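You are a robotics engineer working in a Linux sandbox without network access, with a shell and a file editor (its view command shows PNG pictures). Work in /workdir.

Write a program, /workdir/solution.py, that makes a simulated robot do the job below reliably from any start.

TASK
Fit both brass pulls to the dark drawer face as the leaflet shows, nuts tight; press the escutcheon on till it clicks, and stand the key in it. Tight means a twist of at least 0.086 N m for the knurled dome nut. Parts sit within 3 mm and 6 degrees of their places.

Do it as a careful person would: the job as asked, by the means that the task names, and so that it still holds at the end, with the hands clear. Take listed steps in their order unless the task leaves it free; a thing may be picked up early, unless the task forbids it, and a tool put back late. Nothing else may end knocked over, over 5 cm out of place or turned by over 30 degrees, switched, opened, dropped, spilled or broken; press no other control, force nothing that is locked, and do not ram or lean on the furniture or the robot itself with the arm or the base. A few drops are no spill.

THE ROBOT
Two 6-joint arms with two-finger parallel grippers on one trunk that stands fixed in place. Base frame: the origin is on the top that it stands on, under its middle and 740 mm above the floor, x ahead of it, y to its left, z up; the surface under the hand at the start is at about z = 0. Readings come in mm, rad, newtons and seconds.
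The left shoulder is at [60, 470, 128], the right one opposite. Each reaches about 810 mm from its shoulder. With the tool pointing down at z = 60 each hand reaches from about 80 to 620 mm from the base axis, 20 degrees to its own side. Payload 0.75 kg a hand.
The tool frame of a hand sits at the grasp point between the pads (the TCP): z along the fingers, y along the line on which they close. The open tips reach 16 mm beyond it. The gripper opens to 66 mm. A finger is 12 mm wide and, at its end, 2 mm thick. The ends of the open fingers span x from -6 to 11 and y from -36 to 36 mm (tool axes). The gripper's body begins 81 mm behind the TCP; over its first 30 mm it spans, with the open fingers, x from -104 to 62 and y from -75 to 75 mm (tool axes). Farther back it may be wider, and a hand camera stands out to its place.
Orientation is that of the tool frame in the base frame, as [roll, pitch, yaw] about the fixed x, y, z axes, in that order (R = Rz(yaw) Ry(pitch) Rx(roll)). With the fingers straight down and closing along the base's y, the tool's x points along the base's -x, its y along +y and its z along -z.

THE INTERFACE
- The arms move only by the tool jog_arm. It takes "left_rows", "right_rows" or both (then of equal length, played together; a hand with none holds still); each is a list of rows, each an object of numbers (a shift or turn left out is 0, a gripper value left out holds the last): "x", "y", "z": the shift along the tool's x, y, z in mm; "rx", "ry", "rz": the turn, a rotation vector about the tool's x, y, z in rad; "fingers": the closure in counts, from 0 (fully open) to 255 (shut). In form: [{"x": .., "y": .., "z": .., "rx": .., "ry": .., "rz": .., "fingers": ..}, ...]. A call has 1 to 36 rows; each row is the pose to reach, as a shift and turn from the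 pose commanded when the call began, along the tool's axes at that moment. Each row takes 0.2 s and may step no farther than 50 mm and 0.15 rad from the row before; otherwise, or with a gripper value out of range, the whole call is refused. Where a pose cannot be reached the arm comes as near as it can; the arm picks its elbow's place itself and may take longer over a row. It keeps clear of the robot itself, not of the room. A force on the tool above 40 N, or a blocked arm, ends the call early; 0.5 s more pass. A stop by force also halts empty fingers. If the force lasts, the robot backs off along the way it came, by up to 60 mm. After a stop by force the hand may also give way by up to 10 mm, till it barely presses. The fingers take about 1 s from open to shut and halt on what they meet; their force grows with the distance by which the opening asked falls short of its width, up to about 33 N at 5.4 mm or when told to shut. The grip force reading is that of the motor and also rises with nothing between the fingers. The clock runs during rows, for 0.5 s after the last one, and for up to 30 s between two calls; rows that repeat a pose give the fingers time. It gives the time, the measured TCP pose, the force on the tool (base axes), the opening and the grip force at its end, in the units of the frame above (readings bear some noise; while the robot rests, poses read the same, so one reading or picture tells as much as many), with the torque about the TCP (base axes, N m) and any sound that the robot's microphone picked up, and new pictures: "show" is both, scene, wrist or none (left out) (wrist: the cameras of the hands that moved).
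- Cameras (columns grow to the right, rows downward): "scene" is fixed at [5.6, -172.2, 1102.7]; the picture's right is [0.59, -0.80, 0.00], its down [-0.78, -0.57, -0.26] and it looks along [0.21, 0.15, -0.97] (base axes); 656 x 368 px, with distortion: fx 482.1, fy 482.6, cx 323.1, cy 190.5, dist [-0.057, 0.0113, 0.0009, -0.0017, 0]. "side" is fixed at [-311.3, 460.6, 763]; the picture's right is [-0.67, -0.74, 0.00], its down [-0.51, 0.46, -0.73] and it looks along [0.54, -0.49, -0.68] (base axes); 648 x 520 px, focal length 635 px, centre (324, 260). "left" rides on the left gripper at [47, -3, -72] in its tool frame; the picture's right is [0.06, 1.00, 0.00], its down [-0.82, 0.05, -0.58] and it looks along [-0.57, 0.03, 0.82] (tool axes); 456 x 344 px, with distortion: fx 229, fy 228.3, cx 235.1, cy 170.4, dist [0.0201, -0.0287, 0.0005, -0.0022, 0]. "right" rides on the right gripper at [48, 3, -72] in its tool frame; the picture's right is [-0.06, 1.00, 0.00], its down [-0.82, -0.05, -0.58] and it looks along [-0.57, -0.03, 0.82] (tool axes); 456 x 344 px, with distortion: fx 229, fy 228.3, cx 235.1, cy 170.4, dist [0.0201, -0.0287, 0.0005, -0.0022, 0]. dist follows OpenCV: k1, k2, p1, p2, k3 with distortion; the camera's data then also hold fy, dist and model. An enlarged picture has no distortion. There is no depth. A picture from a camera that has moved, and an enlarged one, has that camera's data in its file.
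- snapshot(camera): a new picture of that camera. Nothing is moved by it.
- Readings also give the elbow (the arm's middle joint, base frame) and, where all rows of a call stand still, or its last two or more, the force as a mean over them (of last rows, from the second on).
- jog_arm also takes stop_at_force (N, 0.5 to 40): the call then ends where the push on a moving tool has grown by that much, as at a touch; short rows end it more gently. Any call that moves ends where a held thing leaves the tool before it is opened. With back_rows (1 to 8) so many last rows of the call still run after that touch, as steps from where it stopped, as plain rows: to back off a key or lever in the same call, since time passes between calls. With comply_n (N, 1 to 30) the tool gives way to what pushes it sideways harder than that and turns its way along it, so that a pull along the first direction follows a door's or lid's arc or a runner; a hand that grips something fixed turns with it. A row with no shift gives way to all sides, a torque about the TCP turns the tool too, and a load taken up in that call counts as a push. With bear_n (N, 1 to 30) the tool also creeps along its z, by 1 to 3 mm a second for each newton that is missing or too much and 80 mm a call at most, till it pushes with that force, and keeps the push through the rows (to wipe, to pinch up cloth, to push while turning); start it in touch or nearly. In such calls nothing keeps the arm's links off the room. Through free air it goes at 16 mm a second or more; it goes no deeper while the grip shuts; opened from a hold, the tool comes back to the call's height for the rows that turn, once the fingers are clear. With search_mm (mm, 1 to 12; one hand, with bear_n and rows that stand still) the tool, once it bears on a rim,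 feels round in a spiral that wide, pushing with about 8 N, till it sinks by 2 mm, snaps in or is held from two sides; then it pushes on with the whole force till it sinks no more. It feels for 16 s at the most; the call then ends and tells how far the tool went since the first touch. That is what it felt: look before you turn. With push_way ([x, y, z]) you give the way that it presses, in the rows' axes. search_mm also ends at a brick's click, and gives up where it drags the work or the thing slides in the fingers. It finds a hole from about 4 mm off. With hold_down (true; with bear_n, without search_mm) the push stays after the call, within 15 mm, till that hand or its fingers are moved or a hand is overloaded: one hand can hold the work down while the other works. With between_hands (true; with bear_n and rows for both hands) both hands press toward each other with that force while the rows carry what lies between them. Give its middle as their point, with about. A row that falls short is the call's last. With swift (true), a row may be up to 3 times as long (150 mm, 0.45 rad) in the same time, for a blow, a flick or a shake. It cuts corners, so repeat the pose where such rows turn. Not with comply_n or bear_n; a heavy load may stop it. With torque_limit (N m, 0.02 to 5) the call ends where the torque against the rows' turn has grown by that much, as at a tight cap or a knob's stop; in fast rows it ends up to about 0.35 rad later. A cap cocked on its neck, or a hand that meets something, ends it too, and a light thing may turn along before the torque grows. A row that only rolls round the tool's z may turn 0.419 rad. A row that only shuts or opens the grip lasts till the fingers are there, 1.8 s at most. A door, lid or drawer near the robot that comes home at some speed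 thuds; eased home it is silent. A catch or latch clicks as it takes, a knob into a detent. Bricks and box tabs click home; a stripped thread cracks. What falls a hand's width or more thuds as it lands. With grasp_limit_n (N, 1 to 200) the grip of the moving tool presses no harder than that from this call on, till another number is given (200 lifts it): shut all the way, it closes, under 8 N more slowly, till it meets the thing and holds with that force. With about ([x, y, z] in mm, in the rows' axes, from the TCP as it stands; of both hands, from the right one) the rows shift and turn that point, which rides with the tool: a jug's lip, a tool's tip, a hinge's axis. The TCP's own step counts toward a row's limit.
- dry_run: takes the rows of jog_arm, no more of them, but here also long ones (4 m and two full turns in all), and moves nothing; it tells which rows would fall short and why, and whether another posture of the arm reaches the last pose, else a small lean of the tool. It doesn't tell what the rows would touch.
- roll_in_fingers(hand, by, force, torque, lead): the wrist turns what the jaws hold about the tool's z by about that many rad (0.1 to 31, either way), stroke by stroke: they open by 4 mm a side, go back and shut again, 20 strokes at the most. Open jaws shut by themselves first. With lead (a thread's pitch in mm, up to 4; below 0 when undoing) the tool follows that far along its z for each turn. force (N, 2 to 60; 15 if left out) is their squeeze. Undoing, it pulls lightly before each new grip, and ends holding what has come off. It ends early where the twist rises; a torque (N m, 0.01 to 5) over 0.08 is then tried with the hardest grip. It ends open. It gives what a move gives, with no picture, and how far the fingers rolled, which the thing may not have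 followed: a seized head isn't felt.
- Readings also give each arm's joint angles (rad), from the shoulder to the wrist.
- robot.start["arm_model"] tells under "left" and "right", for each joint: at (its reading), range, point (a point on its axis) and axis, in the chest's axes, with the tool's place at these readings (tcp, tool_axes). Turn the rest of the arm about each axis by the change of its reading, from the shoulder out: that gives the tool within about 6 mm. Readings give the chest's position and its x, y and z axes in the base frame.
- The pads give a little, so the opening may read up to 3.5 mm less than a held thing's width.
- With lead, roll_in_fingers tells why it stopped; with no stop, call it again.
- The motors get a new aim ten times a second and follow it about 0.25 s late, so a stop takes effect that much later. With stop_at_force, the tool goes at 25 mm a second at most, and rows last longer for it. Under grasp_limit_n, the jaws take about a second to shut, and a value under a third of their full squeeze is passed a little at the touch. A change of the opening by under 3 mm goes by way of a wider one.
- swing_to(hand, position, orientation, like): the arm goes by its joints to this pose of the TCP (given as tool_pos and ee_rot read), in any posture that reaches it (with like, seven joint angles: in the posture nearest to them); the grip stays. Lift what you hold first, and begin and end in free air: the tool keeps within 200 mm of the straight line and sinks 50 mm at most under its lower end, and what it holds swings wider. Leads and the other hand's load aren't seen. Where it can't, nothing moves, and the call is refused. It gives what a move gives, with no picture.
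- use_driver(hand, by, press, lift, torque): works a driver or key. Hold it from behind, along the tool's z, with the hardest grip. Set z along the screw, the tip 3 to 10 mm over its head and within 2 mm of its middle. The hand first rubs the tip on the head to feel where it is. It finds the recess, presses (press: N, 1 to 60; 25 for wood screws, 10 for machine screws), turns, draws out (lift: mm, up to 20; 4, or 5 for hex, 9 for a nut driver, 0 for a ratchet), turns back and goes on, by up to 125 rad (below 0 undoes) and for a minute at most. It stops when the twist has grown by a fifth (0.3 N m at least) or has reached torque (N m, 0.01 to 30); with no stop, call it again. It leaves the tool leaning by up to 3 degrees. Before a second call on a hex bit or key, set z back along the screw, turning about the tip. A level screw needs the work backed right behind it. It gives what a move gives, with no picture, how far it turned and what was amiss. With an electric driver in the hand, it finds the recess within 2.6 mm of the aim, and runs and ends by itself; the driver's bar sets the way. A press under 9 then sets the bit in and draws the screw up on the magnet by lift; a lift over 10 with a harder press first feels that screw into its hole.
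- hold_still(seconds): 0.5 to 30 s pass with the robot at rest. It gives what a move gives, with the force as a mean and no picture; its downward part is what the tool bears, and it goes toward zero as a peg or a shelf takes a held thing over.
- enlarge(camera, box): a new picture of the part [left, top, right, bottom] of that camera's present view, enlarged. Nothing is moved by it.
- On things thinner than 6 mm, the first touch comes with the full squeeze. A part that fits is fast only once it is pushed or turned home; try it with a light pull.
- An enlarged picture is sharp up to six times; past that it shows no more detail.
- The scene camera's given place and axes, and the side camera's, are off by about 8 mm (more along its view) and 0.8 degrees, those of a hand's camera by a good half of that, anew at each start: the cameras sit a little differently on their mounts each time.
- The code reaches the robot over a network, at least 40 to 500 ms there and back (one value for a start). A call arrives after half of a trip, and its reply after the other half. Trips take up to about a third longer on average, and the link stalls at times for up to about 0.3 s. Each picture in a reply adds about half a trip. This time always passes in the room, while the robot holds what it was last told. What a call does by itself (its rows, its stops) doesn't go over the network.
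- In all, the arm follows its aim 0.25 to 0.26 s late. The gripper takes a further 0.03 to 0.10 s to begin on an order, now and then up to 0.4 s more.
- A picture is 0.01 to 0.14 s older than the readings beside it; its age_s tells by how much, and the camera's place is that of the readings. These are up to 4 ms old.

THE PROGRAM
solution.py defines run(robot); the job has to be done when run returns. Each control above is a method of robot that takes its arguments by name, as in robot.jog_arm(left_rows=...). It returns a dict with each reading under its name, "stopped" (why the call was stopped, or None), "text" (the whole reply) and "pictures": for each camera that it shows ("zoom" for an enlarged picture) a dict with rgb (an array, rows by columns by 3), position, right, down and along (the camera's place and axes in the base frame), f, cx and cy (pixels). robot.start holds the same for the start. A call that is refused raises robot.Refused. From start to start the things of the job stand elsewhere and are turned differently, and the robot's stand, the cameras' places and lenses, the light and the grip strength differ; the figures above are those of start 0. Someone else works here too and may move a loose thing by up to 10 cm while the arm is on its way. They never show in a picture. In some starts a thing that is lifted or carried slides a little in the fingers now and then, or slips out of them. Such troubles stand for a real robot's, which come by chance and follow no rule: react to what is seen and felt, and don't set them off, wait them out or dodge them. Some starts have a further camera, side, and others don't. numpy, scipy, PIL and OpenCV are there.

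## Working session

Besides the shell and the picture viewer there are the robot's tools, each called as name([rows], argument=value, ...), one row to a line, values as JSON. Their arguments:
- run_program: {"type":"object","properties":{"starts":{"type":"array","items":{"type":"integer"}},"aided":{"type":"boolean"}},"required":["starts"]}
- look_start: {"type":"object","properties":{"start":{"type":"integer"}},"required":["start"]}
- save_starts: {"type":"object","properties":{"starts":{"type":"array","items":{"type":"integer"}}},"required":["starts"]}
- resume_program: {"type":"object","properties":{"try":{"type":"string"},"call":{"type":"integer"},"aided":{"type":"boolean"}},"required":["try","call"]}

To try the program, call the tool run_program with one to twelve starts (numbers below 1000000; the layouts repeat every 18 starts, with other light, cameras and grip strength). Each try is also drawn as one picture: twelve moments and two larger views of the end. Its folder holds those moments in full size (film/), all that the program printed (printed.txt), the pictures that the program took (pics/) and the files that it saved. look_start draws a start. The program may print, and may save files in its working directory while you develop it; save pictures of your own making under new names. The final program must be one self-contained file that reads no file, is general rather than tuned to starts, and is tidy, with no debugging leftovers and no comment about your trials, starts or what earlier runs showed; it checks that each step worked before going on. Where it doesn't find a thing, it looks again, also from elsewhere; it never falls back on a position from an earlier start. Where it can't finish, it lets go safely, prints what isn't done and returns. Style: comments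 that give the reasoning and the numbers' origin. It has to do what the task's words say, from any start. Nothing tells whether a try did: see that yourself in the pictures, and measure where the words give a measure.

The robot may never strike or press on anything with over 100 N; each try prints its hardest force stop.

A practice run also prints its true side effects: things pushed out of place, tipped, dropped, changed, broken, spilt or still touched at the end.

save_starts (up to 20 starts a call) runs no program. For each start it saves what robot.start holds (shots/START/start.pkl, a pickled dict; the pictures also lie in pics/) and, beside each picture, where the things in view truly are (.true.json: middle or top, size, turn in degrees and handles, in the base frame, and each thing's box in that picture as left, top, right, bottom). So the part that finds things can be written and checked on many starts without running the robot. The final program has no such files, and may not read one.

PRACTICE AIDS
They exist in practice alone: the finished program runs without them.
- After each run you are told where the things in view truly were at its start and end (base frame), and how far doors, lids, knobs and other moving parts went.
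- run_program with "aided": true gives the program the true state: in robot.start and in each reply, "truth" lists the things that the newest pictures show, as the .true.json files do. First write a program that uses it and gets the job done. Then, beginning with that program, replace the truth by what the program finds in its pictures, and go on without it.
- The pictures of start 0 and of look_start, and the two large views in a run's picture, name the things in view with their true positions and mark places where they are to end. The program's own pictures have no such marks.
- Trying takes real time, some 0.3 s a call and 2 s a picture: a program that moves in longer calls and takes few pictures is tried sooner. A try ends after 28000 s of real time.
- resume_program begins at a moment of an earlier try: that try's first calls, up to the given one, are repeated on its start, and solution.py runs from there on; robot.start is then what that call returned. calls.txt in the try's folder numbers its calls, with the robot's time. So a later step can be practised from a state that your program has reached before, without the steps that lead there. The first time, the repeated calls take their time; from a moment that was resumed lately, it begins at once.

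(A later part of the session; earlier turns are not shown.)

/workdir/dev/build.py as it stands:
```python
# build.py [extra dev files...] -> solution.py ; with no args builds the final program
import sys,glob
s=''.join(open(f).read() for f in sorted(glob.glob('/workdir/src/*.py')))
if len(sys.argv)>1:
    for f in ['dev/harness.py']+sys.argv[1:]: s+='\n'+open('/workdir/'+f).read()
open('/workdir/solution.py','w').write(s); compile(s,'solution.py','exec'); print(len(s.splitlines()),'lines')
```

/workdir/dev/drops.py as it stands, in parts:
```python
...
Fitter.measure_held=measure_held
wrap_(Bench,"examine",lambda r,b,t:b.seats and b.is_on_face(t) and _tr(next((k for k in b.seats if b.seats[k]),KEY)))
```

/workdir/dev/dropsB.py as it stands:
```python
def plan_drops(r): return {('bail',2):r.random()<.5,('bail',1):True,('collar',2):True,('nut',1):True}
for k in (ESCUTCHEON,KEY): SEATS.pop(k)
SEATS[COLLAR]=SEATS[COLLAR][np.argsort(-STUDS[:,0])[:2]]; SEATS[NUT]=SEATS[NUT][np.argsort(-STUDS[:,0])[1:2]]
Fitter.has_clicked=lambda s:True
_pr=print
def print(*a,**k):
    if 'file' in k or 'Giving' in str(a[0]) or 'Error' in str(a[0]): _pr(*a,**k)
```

run_program(starts=[1,2,3,5,6,8,12,13,15,17], aided=true)

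```text
start 1: the program ran to its end; ended at 163 s after 107 calls; force stops 0; side effects: none; picture: runs/038_start1/film.png
truly, at the start (base frame, mm): brass backplate middle [277.0, 423.0, 22.0], turned -89.0 degrees; brass bail middle [369.0, 302.0, 11.0], turned 160.0 degrees; brass backplate middle [371.0, 423.0, 22.0], turned -94.0 degrees; brass bail middle [183.0, 288.0, 3.0], turned -179.0 degrees; brass pivot collar middle [408.0, 133.0, 6.0], turned 157.0 degrees; brass pivot collar middle [138.0, 42.0, 6.0], turned 154.0 degrees; brass pivot collar middle [72.0, -275.0, 6.0], turned -138.0 degrees; brass pivot collar middle [434.0, -300.0, 6.0], turned -156.0 degrees; steel drawer key middle [363.0, -256.0, 41.0], turned -90.0 degrees; knurled dome nut middle [207.0, 132.0, 7.0], turned -111.0 degrees; knurled dome nut middle [336.0, -221.0, 16.0], turned 121.0 degrees; knurled dome nut middle [242.0, 160.0, 7.0], turned 17.0 degrees; knurled dome nut middle [277.0, -242.0, 16.0], turned 47.0 degrees; brass escutcheon middle [356.0, -161.0, 20.0], turned -96.0 degrees; brasses leaflet middle [569.0, 110.0, 133.0], turned -93.0 degrees
truly, at the end (base frame, mm): brass backplate middle [277.0, 423.0, 22.0], turned -89.0 degrees; brass bail middle [369.0, 302.0, 11.0], turned 160.0 degrees; brass backplate middle [371.0, 423.0, 22.0], turned -94.0 degrees; brass bail middle [183.0, 288.0, 3.0], turned -179.0 degrees; brass pivot collar middle [408.0, 133.0, 6.0], turned 157.0 degrees; brass pivot collar middle [138.0, 42.0, 6.0], turned 154.0 degrees; brass pivot collar middle [72.0, -275.0, 6.0], turned -138.0 degrees; brass pivot collar middle [434.0, -300.0, 6.0], turned -156.0 degrees; steel drawer key middle [363.0, -256.0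, 41.0], turned -90.0 degrees; knurled dome nut middle [207.0, 132.0, 7.0], turned -111.0 degrees; knurled dome nut middle [336.0, -221.0, 16.0], turned 121.0 degrees; knurled dome nut middle [242.0, 160.0, 7.0], turned 17.0 degrees; knurled dome nut middle [277.0, -242.0, 16.0], turned 47.0 degrees; brass escutcheon middle [356.0, -161.0, 20.0], turned -96.0 degrees; magnifying glass middle [630.0, -360.0, 9.0], turned -115.0 degrees; work gloves middle [598.0, 549.0, 13.0], turned -70.0 degrees
fter: after(r,*a,**k)
              ~~~~~^^^^^^^^^^
TypeError: <lambda>() takes 3 positional arguments but 4 were given

start 2: the program ran to its end; ended at 220 s after 110 calls; force stops 0; side effects: none; picture: runs/038_start2/film.png
truly, at the start (base frame, mm): brass backplate middle [233.0, 416.0, 22.0], turned -80.0 degrees; brass bail middle [125.0, 94.0, 3.0], turned 9.0 degrees; brass backplate middle [307.0, 435.0, 22.0], turned -90.0 degrees; brass bail middle [347.0, 310.0, 12.0], turned 52.0 degrees; brass pivot collar middle [419.0, -211.0, 6.0], turned 101.0 degrees; brass pivot collar middle [335.0, -129.0, 6.0], turned 9.0 degrees; brass pivot collar middle [75.0, -294.0, 6.0], turned -102.0 degrees; brass pivot collar middle [130.0, -46.0, 6.0], turned -76.0 degrees; steel drawer key middle [313.0, -306.0, 41.0], turned -90.0 degrees; knurled dome nut middle [126.0, -175.0, 7.0], turned 151.0 degrees; knurled dome nut middle [248.0, -196.0, 16.0], turned -83.0 degrees; knurled dome nut middle [335.0, -389.0, 7.0], turned -23.0 degrees; knurled dome nut middle [193.0, 45.0, 7.0], turned 168.0 degrees; brass escutcheon middle [311.0, -214.0, 20.0], turned -87.0 degrees; brasses leaflet middle [473.0, 32.0, 133.0], turned -86.0 degrees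; work gloves middle [548.0, 499.0, 13.0], turned -70.0 degrees
truly, at the end (base frame, mm): brass backplate middle [233.0, 416.0, 22.0], turned -80.0 degrees; brass bail middle [125.0, 94.0, 3.0], turned 9.0 degrees; brass backplate middle [307.0, 435.0, 22.0], turned -90.0 degrees; brass bail middle [347.0, 310.0, 12.0], turned 52.0 degrees; brass pivot collar middle [419.0, -211.0, 6.0], turned 101.0 degrees; brass pivot collar middle [335.0, -129.0, 6.0], turned 9.0 degrees; brass pivot collar middle [75.0, -294.0, 6.0], turned -102.0 degrees; brass pivot collar middle [130.0, -46.0, 6.0], turned -76.0 degrees; steel drawer key middle [313.0, -306.0, 41.0], turned -90.0 degrees; knurled dome nut middle [248.0, -196.0, 16.0], turned -83.0 degrees; knurled dome nut middle [335.0, -389.0, 7.0], turned -23.0 degrees; knurled dome nut middle [193.0, 45.0, 7.0], turned 168.0 degrees; brass escutcheon middle [311.0, -214.0, 20.0], turned -87.0 degrees; work gloves middle [548.0, 499.0, 13.0], turned -70.0 degrees; magnifying glass middle [580.0, -410.0, 9.0], turned -115.0 degrees; brasses leaflet middle [473.0, 32.0, 133.0], turned -86.0 degrees
fter: after(r,*a,**k)
              ~~~~~^^^^^^^^^^
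TypeError: <lambda>() takes 3 positional arguments but 4 were given

start 3: the program ran to its end; ended at 179 s after 113 calls; force stops 0; side effects: none; picture: runs/038_start3/film.png
truly, at the start (base frame, mm): brass backplate middle [285.0, 384.0, 21.0], turned -94.0 degrees; brass bail middle [172.0, 221.0, 3.0], turned -171.0 degrees; brass backplate middle [357.0, 385.0, 22.0], turned -90.0 degrees; brass bail middle [437.0, 331.0, 9.0], turned 83.0 degrees; brass pivot collar middle [293.0, -256.0, 15.0], turned 135.0 degrees; brass pivot collar middle [176.0, -355.0, 6.0], turned -133.0 degrees; brass pivot collar middle [209.0, -219.0, 8.0], turned -97.0 degrees; brass pivot collar middle [204.0, -381.0, 8.0], turned 94.0 degrees; steel drawer key middle [363.0, -356.0, 41.0], turned -90.0 degrees; knurled dome nut middle [491.0, -426.0, 7.0], turned -85.0 degrees; knurled dome nut middle [396.0, -41.0, 7.0], turned 86.0 degrees; knurled dome nut middle [117.0, -53.0, 7.0], turned -169.0 degrees; knurled dome nut middle [195.0, -170.0, 7.0], turned 71.0 degrees; brass escutcheon middle [364.0, -283.0, 19.0], turned -83.0 degrees; brasses leaflet middle [556.0, -53.0, 133.0], turned -91.0 degrees; magnifying glass middle [630.0, -460.0, 9.0], turned -115.0 degrees
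truly, at the end (base frame, mm): brass backplate middle [285.0, 384.0, 21.0], turned -94.0 degrees; brass bail middle [172.0, 221.0, 3.0], turned -171.0 degrees; brass backplate middle [357.0, 385.0, 22.0], turned -90.0 degrees; brass bail middle [437.0, 331.0, 9.0], turned 83.0 degrees; brass pivot collar middle [293.0, -256.0, 15.0], turned 135.0 degrees; brass pivot collar middle [176.0, -355.0, 6.0], turned -133.0 degrees; brass pivot collar middle [209.0, -219.0, 8.0], turned -97.0 degrees; brass pivot collar middle [204.0, -381.0, 8.0], turned 94.0 degrees; steel drawer key middle [363.0, -356.0, 41.0], turned -90.0 degrees; knurled dome nut middle [491.0, -426.0, 7.0], turned -85.0 degrees; knurled dome nut middle [396.0, -41.0, 7.0], turned 86.0 degrees; knurled dome nut middle [117.0, -53.0, 7.0], turned -169.0 degrees; knurled dome nut middle [195.0, -170.0, 7.0], turned 71.0 degrees; brass escutcheon middle [364.0, -283.0, 19.0], turned -83.0 degrees; magnifying glass middle [630.0, -460.0, 9.0], turned -115.0 degrees; work gloves middle [598.0, 449.0, 13.0], turned -70.0 degrees
fter: after(r,*a,**k)
              ~~~~~^^^^^^^^^^
TypeError: <lambda>() takes 3 positional arguments but 4 were given

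start 5: the program ran to its end; ended at 159 s after 113 calls; force stops 0; side effects: none; picture: runs/038_start5/film.png
truly, at the start (base frame, mm): brass backplate middle [222.0, 371.0, 22.0], turned -99.0 degrees; brass bail middle [147.0, 175.0, 3.0], turned -165.0 degrees; brass backplate middle [326.0, 370.0, 19.0], turned -84.0 degrees; brass bail middle [330.0, 234.0, 17.0], turned -78.0 degrees; brass pivot collar middle [213.0, -253.0, 15.0], turned -92.0 degrees; brass pivot collar middle [195.0, -476.0, 6.0], turned -75.0 degrees; brass pivot collar middle [236.0, -357.0, 15.0], turned -12.0 degrees; brass pivot collar middle [341.0, -97.0, 6.0], turned 13.0 degrees; steel drawer key middle [313.0, -356.0, 41.0], turned -90.0 degrees; knurled dome nut middle [334.0, -53.0, 7.0], turned 119.0 degrees; knurled dome nut middle [192.0, -20.0, 7.0], turned -122.0 degrees; knurled dome nut middle [348.0, -190.0, 7.0], turned -30.0 degrees; knurled dome nut middle [147.0, -196.0, 7.0], turned 162.0 degrees; brass escutcheon middle [311.0, -252.0, 20.0], turned -80.0 degrees; brasses leaflet middle [496.0, -2.0, 133.0], turned -96.0 degrees
truly, at the end (base frame, mm): brass backplate middle [222.0, 371.0, 22.0], turned -99.0 degrees; brass bail middle [147.0, 175.0, 3.0], turned -165.0 degrees; brass backplate middle [326.0, 370.0, 19.0], turned -84.0 degrees; brass bail middle [330.0, 234.0, 17.0], turned -78.0 degrees; brass pivot collar middle [213.0, -253.0, 15.0], turned -92.0 degrees; brass pivot collar middle [195.0, -476.0, 6.0], turned -75.0 degrees; brass pivot collar middle [236.0, -357.0, 15.0], turned -12.0 degrees; brass pivot collar middle [341.0, -97.0, 6.0], turned 13.0 degrees; steel drawer key middle [313.0, -356.0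, 41.0], turned -90.0 degrees; knurled dome nut middle [334.0, -53.0, 7.0], turned 119.0 degrees; knurled dome nut middle [192.0, -20.0, 7.0], turned -122.0 degrees; knurled dome nut middle [348.0, -190.0, 7.0], turned -30.0 degrees; knurled dome nut middle [147.0, -196.0, 7.0], turned 162.0 degrees; brass escutcheon middle [311.0, -252.0, 20.0], turned -80.0 degrees; work gloves middle [548.0, 449.0, 13.0], turned -70.0 degrees; magnifying glass middle [580.0, -460.0, 9.0], turned -115.0 degrees
fter: after(r,*a,**k)
              ~~~~~^^^^^^^^^^
TypeError: <lambda>() takes 3 positional arguments but 4 were given

start 6: the program ran to its end; ended at 177 s after 110 calls; force stops 0; side effects: none; picture: runs/038_start6/film.png
truly, at the start (base frame, mm): brass backplate middle [275.0, 436.0, 22.0], turned -95.0 degrees; brass bail middle [361.0, 308.0, 22.0], turned 23.0 degrees; brass backplate middle [357.0, 435.0, 22.0], turned -90.0 degrees; brass bail middle [188.0, 298.0, 3.0], turned -104.0 degrees; brass pivot collar middle [163.0, -267.0, 6.0], turned 21.0 degrees; brass pivot collar middle [479.0, -243.0, 6.0], turned -33.0 degrees; brass pivot collar middle [208.0, -98.0, 6.0], turned -67.0 degrees; brass pivot collar middle [435.0, -323.0, 6.0], turned 17.0 degrees; steel drawer key middle [363.0, -306.0, 41.0], turned -90.0 degrees; knurled dome nut middle [258.0, -216.0, 16.0], turned -56.0 degrees; knurled dome nut middle [122.0, -146.0, 7.0], turned -180.0 degrees; knurled dome nut middle [195.0, -210.0, 7.0], turned -2.0 degrees; knurled dome nut middle [208.0, -171.0, 7.0], turned -100.0 degrees; brass escutcheon middle [309.0, -231.0, 10.0], turned -71.0 degrees; brasses leaflet middle [504.0, 27.0, 133.0], turned -91.0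 degrees
truly, at the end (base frame, mm): brass backplate middle [275.0, 436.0, 22.0], turned -95.0 degrees; brass bail middle [361.0, 308.0, 22.0], turned 23.0 degrees; brass backplate middle [357.0, 435.0, 22.0], turned -90.0 degrees; brass bail middle [188.0, 298.0, 3.0], turned -104.0 degrees; brass pivot collar middle [163.0, -267.0, 6.0], turned 21.0 degrees; brass pivot collar middle [479.0, -243.0, 6.0], turned -33.0 degrees; brass pivot collar middle [208.0, -98.0, 6.0], turned -67.0 degrees; brass pivot collar middle [435.0, -323.0, 6.0], turned 17.0 degrees; steel drawer key middle [363.0, -306.0, 41.0], turned -90.0 degrees; knurled dome nut middle [258.0, -216.0, 16.0], turned -56.0 degrees; knurled dome nut middle [122.0, -146.0, 7.0], turned -180.0 degrees; knurled dome nut middle [195.0, -210.0, 7.0], turned -2.0 degrees; knurled dome nut middle [208.0, -171.0, 7.0], turned -100.0 degrees; brass escutcheon middle [309.0, -231.0, 10.0], turned -71.0 degrees; work gloves middle [598.0, 499.0, 13.0], turned -70.0 degrees; magnifying glass middle [630.0, -410.0, 9.0], turned -115.0 degrees
fter: after(r,*a,**k)
              ~~~~~^^^^^^^^^^
TypeError: <lambda>() takes 3 positional arguments but 4 were given

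start 8: the program ran to its end; ended at 154 s after 113 calls; force stops 0; side effects: none; picture: runs/038_start8/film.png
truly, at the start (base frame, mm): brass backplate middle [273.0, 373.0, 22.0], turned -87.0 degrees; brass bail middle [161.0, 65.0, 3.0], turned 67.0 degrees; brass backplate middle [381.0, 368.0, 19.0], turned -85.0 degrees; brass bail middle [178.0, 193.0, 3.0], turned -169.0 degrees; brass pivot collar middle [290.0, -372.0, 15.0], turned 159.0 degrees; brass pivot collar middle [308.0, -189.0, 6.0], turned -91.0 degrees; brass pivot collar middle [193.0, -414.0, 6.0], turned 110.0 degrees; brass pivot collar middle [497.0, -290.0, 6.0], turned 56.0 degrees; steel drawer key middle [363.0, -356.0, 41.0], turned -90.0 degrees; knurled dome nut middle [240.0, -70.0, 7.0], turned -177.0 degrees; knurled dome nut middle [375.0, -68.0, 7.0], turned 7.0 degrees; knurled dome nut middle [174.0, -335.0, 7.0], turned -94.0 degrees; knurled dome nut middle [163.0, -198.0, 7.0], turned 117.0 degrees; brass escutcheon middle [291.0, -301.0, 10.0], turned -117.0 degrees; brasses leaflet middle [535.0, -9.0, 133.0], turned -86.0 degrees
truly, at the end (base frame, mm): brass backplate middle [273.0, 373.0, 22.0], turned -87.0 degrees; brass bail middle [161.0, 65.0, 3.0], turned 67.0 degrees; brass backplate middle [381.0, 368.0, 19.0], turned -85.0 degrees; brass bail middle [178.0, 193.0, 3.0], turned -169.0 degrees; brass pivot collar middle [290.0, -372.0, 15.0], turned 159.0 degrees; brass pivot collar middle [308.0, -189.0, 6.0], turned -91.0 degrees; brass pivot collar middle [193.0, -414.0, 6.0], turned 110.0 degrees; brass pivot collar middle [497.0, -290.0, 6.0], turned 56.0 degrees; steel drawer key middle [363.0, -356.0, 41.0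], turned -90.0 degrees; knurled dome nut middle [240.0, -70.0, 7.0], turned -177.0 degrees; knurled dome nut middle [375.0, -68.0, 7.0], turned 7.0 degrees; knurled dome nut middle [174.0, -335.0, 7.0], turned -94.0 degrees; knurled dome nut middle [163.0, -198.0, 7.0], turned 117.0 degrees; brass escutcheon middle [291.0, -301.0, 10.0], turned -117.0 degrees; magnifying glass middle [630.0, -460.0, 9.0], turned -115.0 degrees; work gloves middle [598.0, 449.0, 13.0], turned -70.0 degrees
fter: after(r,*a,**k)
              ~~~~~^^^^^^^^^^
TypeError: <lambda>() takes 3 positional arguments but 4 were given

start 12: the program ran to its end; ended at 154 s after 107 calls; force stops 0; side effects: none; picture: runs/038_start12/film.png
truly, at the start (base frame, mm): brass backplate middle [287.0, 468.0, 21.0], turned -92.0 degrees; brass bail middle [210.0, 180.0, 3.0], turned -80.0 degrees; brass backplate middle [367.0, 467.0, 22.0], turned -95.0 degrees; brass bail middle [227.0, 344.0, 15.0], turned -36.0 degrees; brass pivot collar middle [213.0, 7.0, 6.0], turned -173.0 degrees; brass pivot collar middle [98.0, -208.0, 6.0], turned -42.0 degrees; brass pivot collar middle [162.0, -350.0, 6.0], turned 28.0 degrees; brass pivot collar middle [497.0, -252.0, 6.0], turned 71.0 degrees; steel drawer key middle [363.0, -256.0, 41.0], turned -90.0 degrees; knurled dome nut middle [409.0, 63.0, 7.0], turned -60.0 degrees; knurled dome nut middle [277.0, -98.0, 7.0], turned -114.0 degrees; knurled dome nut middle [75.0, -58.0, 7.0], turned -86.0 degrees; knurled dome nut middle [399.0, 21.0, 7.0], turned 98.0 degrees; brass escutcheon middle [358.0, -208.0, 10.0], turned -92.0 degrees; brasses leaflet middle [557.0, 113.0, 133.0], turned -84.0 degrees
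truly, at the end (base frame, mm): brass backplate middle [287.0, 468.0, 21.0], turned -92.0 degrees; brass bail middle [210.0, 180.0, 3.0], turned -80.0 degrees; brass backplate middle [367.0, 467.0, 22.0], turned -95.0 degrees; brass bail middle [227.0, 344.0, 15.0], turned -36.0 degrees; brass pivot collar middle [213.0, 7.0, 6.0], turned -173.0 degrees; brass pivot collar middle [98.0, -208.0, 6.0], turned -42.0 degrees; brass pivot collar middle [162.0, -350.0, 6.0], turned 28.0 degrees; brass pivot collar middle [497.0, -252.0, 6.0], turned 71.0 degrees; steel drawer key middle [363.0, -256.0, 41.0], turned -90.0 degrees; knurled dome nut middle [409.0, 63.0, 7.0], turned -60.0 degrees; knurled dome nut middle [277.0, -98.0, 7.0], turned -114.0 degrees; knurled dome nut middle [75.0, -58.0, 7.0], turned -86.0 degrees; knurled dome nut middle [399.0, 21.0, 7.0], turned 98.0 degrees; brass escutcheon middle [358.0, -208.0, 10.0], turned -92.0 degrees; work gloves middle [598.0, 549.0, 13.0], turned -70.0 degrees; magnifying glass middle [630.0, -360.0, 9.0], turned -115.0 degrees
fter: after(r,*a,**k)
              ~~~~~^^^^^^^^^^
TypeError: <lambda>() takes 3 positional arguments but 4 were given

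start 13: the program ran to its end; ended at 174 s after 113 calls; force stops 0; side effects: none; picture: runs/038_start13/film.png
truly, at the start (base frame, mm): brass backplate middle [286.0, 371.0, 21.0], turned -92.0 degrees; brass bail middle [370.0, 244.0, 12.0], turned 131.0 degrees; brass backplate middle [379.0, 371.0, 19.0], turned -89.0 degrees; brass bail middle [198.0, 389.0, 3.0], turned -90.0 degrees; brass pivot collar middle [427.0, -16.0, 6.0], turned -89.0 degrees; brass pivot collar middle [432.0, -64.0, 6.0], turned 130.0 degrees; brass pivot collar middle [212.0, -221.0, 8.0], turned 90.0 degrees; brass pivot collar middle [137.0, -180.0, 6.0], turned 55.0 degrees; steel drawer key middle [363.0, -356.0, 41.0], turned -90.0 degrees; knurled dome nut middle [189.0, -280.0, 7.0], turned -83.0 degrees; knurled dome nut middle [274.0, -380.0, 16.0], turned 0.0 degrees; knurled dome nut middle [101.0, -334.0, 7.0], turned -173.0 degrees; knurled dome nut middle [228.0, -37.0, 7.0], turned 68.0 degrees; brass escutcheon middle [304.0, -319.0, 10.0], turned -82.0 degrees; brasses leaflet middle [583.0, -89.0, 133.0], turned -85.0 degrees
truly, at the end (base frame, mm): brass backplate middle [286.0, 371.0, 21.0], turned -92.0 degrees; brass bail middle [370.0, 244.0, 12.0], turned 131.0 degrees; brass backplate middle [379.0, 371.0, 19.0], turned -89.0 degrees; brass bail middle [198.0, 389.0, 3.0], turned -90.0 degrees; brass pivot collar middle [427.0, -16.0, 6.0], turned -89.0 degrees; brass pivot collar middle [432.0, -64.0, 6.0], turned 130.0 degrees; brass pivot collar middle [212.0, -221.0, 8.0], turned 90.0 degrees; brass pivot collar middle [137.0, -180.0, 6.0], turned 55.0 degrees; steel drawer key middle [363.0, -356.0, 41.0],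 turned -90.0 degrees; knurled dome nut middle [189.0, -280.0, 7.0], turned -83.0 degrees; knurled dome nut middle [274.0, -380.0, 16.0], turned 0.0 degrees; knurled dome nut middle [101.0, -334.0, 7.0], turned -173.0 degrees; knurled dome nut middle [228.0, -37.0, 7.0], turned 68.0 degrees; brass escutcheon middle [304.0, -319.0, 10.0], turned -82.0 degrees; magnifying glass middle [630.0, -460.0, 9.0], turned -115.0 degrees; work gloves middle [598.0, 449.0, 13.0], turned -70.0 degrees
fter: after(r,*a,**k)
              ~~~~~^^^^^^^^^^
TypeError: <lambda>() takes 3 positional arguments but 4 were given

start 15: the program ran to its end; ended at 180 s after 112 calls; force stops 0; side effects: none; picture: runs/038_start15/film.png
truly, at the start (base frame, mm): brass backplate middle [272.0, 435.0, 22.0], turned -90.0 degrees; brass bail middle [166.0, 53.0, 3.0], turned -26.0 degrees; brass backplate middle [349.0, 412.0, 22.0], turned -81.0 degrees; brass bail middle [183.0, 306.0, 3.0], turned 20.0 degrees; brass pivot collar middle [241.0, -24.0, 6.0], turned -160.0 degrees; brass pivot collar middle [457.0, -231.0, 6.0], turned -180.0 degrees; brass pivot collar middle [431.0, -277.0, 6.0], turned 114.0 degrees; brass pivot collar middle [150.0, -130.0, 6.0], turned 59.0 degrees; steel drawer key middle [363.0, -306.0, 41.0], turned -90.0 degrees; knurled dome nut middle [391.0, 126.0, 7.0], turned -16.0 degrees; knurled dome nut middle [322.0, -399.0, 7.0], turned -151.0 degrees; knurled dome nut middle [296.0, -140.0, 7.0], turned -173.0 degrees; knurled dome nut middle [228.0, -92.0, 7.0], turned -1.0 degrees; brass escutcheon middle [279.0, -231.0, 14.0], turned -120.0 degrees; brasses leaflet middle [549.0, 42.0, 133.0], turned -100.0 degrees
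truly, at the end (base frame, mm): brass backplate middle [272.0, 435.0, 22.0], turned -90.0 degrees; brass bail middle [166.0, 53.0, 3.0], turned -26.0 degrees; brass backplate middle [349.0, 412.0, 22.0], turned -81.0 degrees; brass bail middle [183.0, 306.0, 3.0], turned 20.0 degrees; brass pivot collar middle [241.0, -24.0, 6.0], turned -160.0 degrees; brass pivot collar middle [457.0, -231.0, 6.0], turned -180.0 degrees; brass pivot collar middle [431.0, -277.0, 6.0], turned 114.0 degrees; brass pivot collar middle [150.0, -130.0, 6.0], turned 59.0 degrees; steel drawer key middle [363.0, -306.0, 41.0], turned -90.0 degrees; knurled dome nut middle [391.0, 126.0, 7.0], turned -16.0 degrees; knurled dome nut middle [322.0, -399.0, 7.0], turned -151.0 degrees; knurled dome nut middle [296.0, -140.0, 7.0], turned -173.0 degrees; knurled dome nut middle [228.0, -92.0, 7.0], turned -1.0 degrees; brass escutcheon middle [279.0, -231.0, 14.0], turned -120.0 degrees; magnifying glass middle [630.0, -410.0, 9.0], turned -115.0 degrees; work gloves middle [598.0, 499.0, 13.0], turned -70.0 degrees
fter: after(r,*a,**k)
              ~~~~~^^^^^^^^^^
TypeError: <lambda>() takes 3 positional arguments but 4 were given

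start 17: the program ran to its end; ended at 167 s after 110 calls; force stops 0; side effects: none; picture: runs/038_start17/film.png
truly, at the start (base frame, mm): brass backplate middle [222.0, 335.0, 22.0], turned -90.0 degrees; brass bail middle [317.0, 170.0, 17.0], turned -62.0 degrees; brass backplate middle [321.0, 324.0, 21.0], turned -80.0 degrees; brass bail middle [138.0, 53.0, 3.0], turned -44.0 degrees; brass pivot collar middle [257.0, -332.0, 15.0], turned 179.0 degrees; brass pivot collar middle [206.0, -309.0, 15.0], turned -16.0 degrees; brass pivot collar middle [389.0, -316.0, 6.0], turned -136.0 degrees; brass pivot collar middle [361.0, -156.0, 6.0], turned -169.0 degrees; steel drawer key middle [313.0, -406.0, 41.0], turned -90.0 degrees; knurled dome nut middle [365.0, -230.0, 7.0], turned 83.0 degrees; knurled dome nut middle [210.0, -356.0, 16.0], turned -33.0 degrees; knurled dome nut middle [138.0, -90.0, 7.0], turned 163.0 degrees; knurled dome nut middle [132.0, -193.0, 7.0], turned 146.0 degrees; brass escutcheon middle [312.0, -318.0, 20.0], turned -78.0 degrees; brasses leaflet middle [510.0, -20.0, 133.0], turned -92.0 degrees; magnifying glass middle [580.0, -510.0, 9.0], turned -115.0 degrees
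truly, at the end (base frame, mm): brass backplate middle [222.0, 335.0, 22.0], turned -90.0 degrees; brass bail middle [317.0, 170.0, 17.0], turned -62.0 degrees; brass backplate middle [321.0, 324.0, 21.0], turned -80.0 degrees; brass bail middle [138.0, 53.0, 3.0], turned -44.0 degrees; brass pivot collar middle [257.0, -332.0, 15.0], turned 179.0 degrees; brass pivot collar middle [206.0, -309.0, 15.0], turned -16.0 degrees; brass pivot collar middle [389.0, -316.0, 6.0], turned -136.0 degrees; brass pivot collar middle [361.0, -156.0, 6.0], turned -169.0 degrees; steel drawer key middle [313.0, -406.0, 41.0], turned -90.0 degrees; knurled dome nut middle [365.0, -230.0, 7.0], turned 83.0 degrees; knurled dome nut middle [210.0, -356.0, 16.0], turned -33.0 degrees; knurled dome nut middle [138.0, -90.0, 7.0], turned 163.0 degrees; knurled dome nut middle [132.0, -193.0, 7.0], turned 146.0 degrees; brass escutcheon middle [312.0, -318.0, 20.0], turned -78.0 degrees; magnifying glass middle [580.0, -510.0, 9.0], turned -115.0 degrees; work gloves middle [548.0, 399.0, 13.0], turned -70.0 degrees
fter: after(r,*a,**k)
              ~~~~~^^^^^^^^^^
TypeError: <lambda>() takes 3 positional arguments but 4 were given
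```

```bash
cd /workdir && sed -i 's/lambda r,b,t:b.seats and/lambda r,b,t,*w:b.seats and/' dev/drops.py && tail -1 dev/drops.py && grep -n "examine" dev/job.py dev/dropsB.py; python dev/build.py dev/job.py dev/drops.py dev/dropsB.py
```

```text
wrap_(Bench,"examine",lambda r,b,t,*w:b.seats and b.is_on_face(t) and _tr(next((k for k in b.seats if b.seats[k]),KEY)))
2822 lines
```

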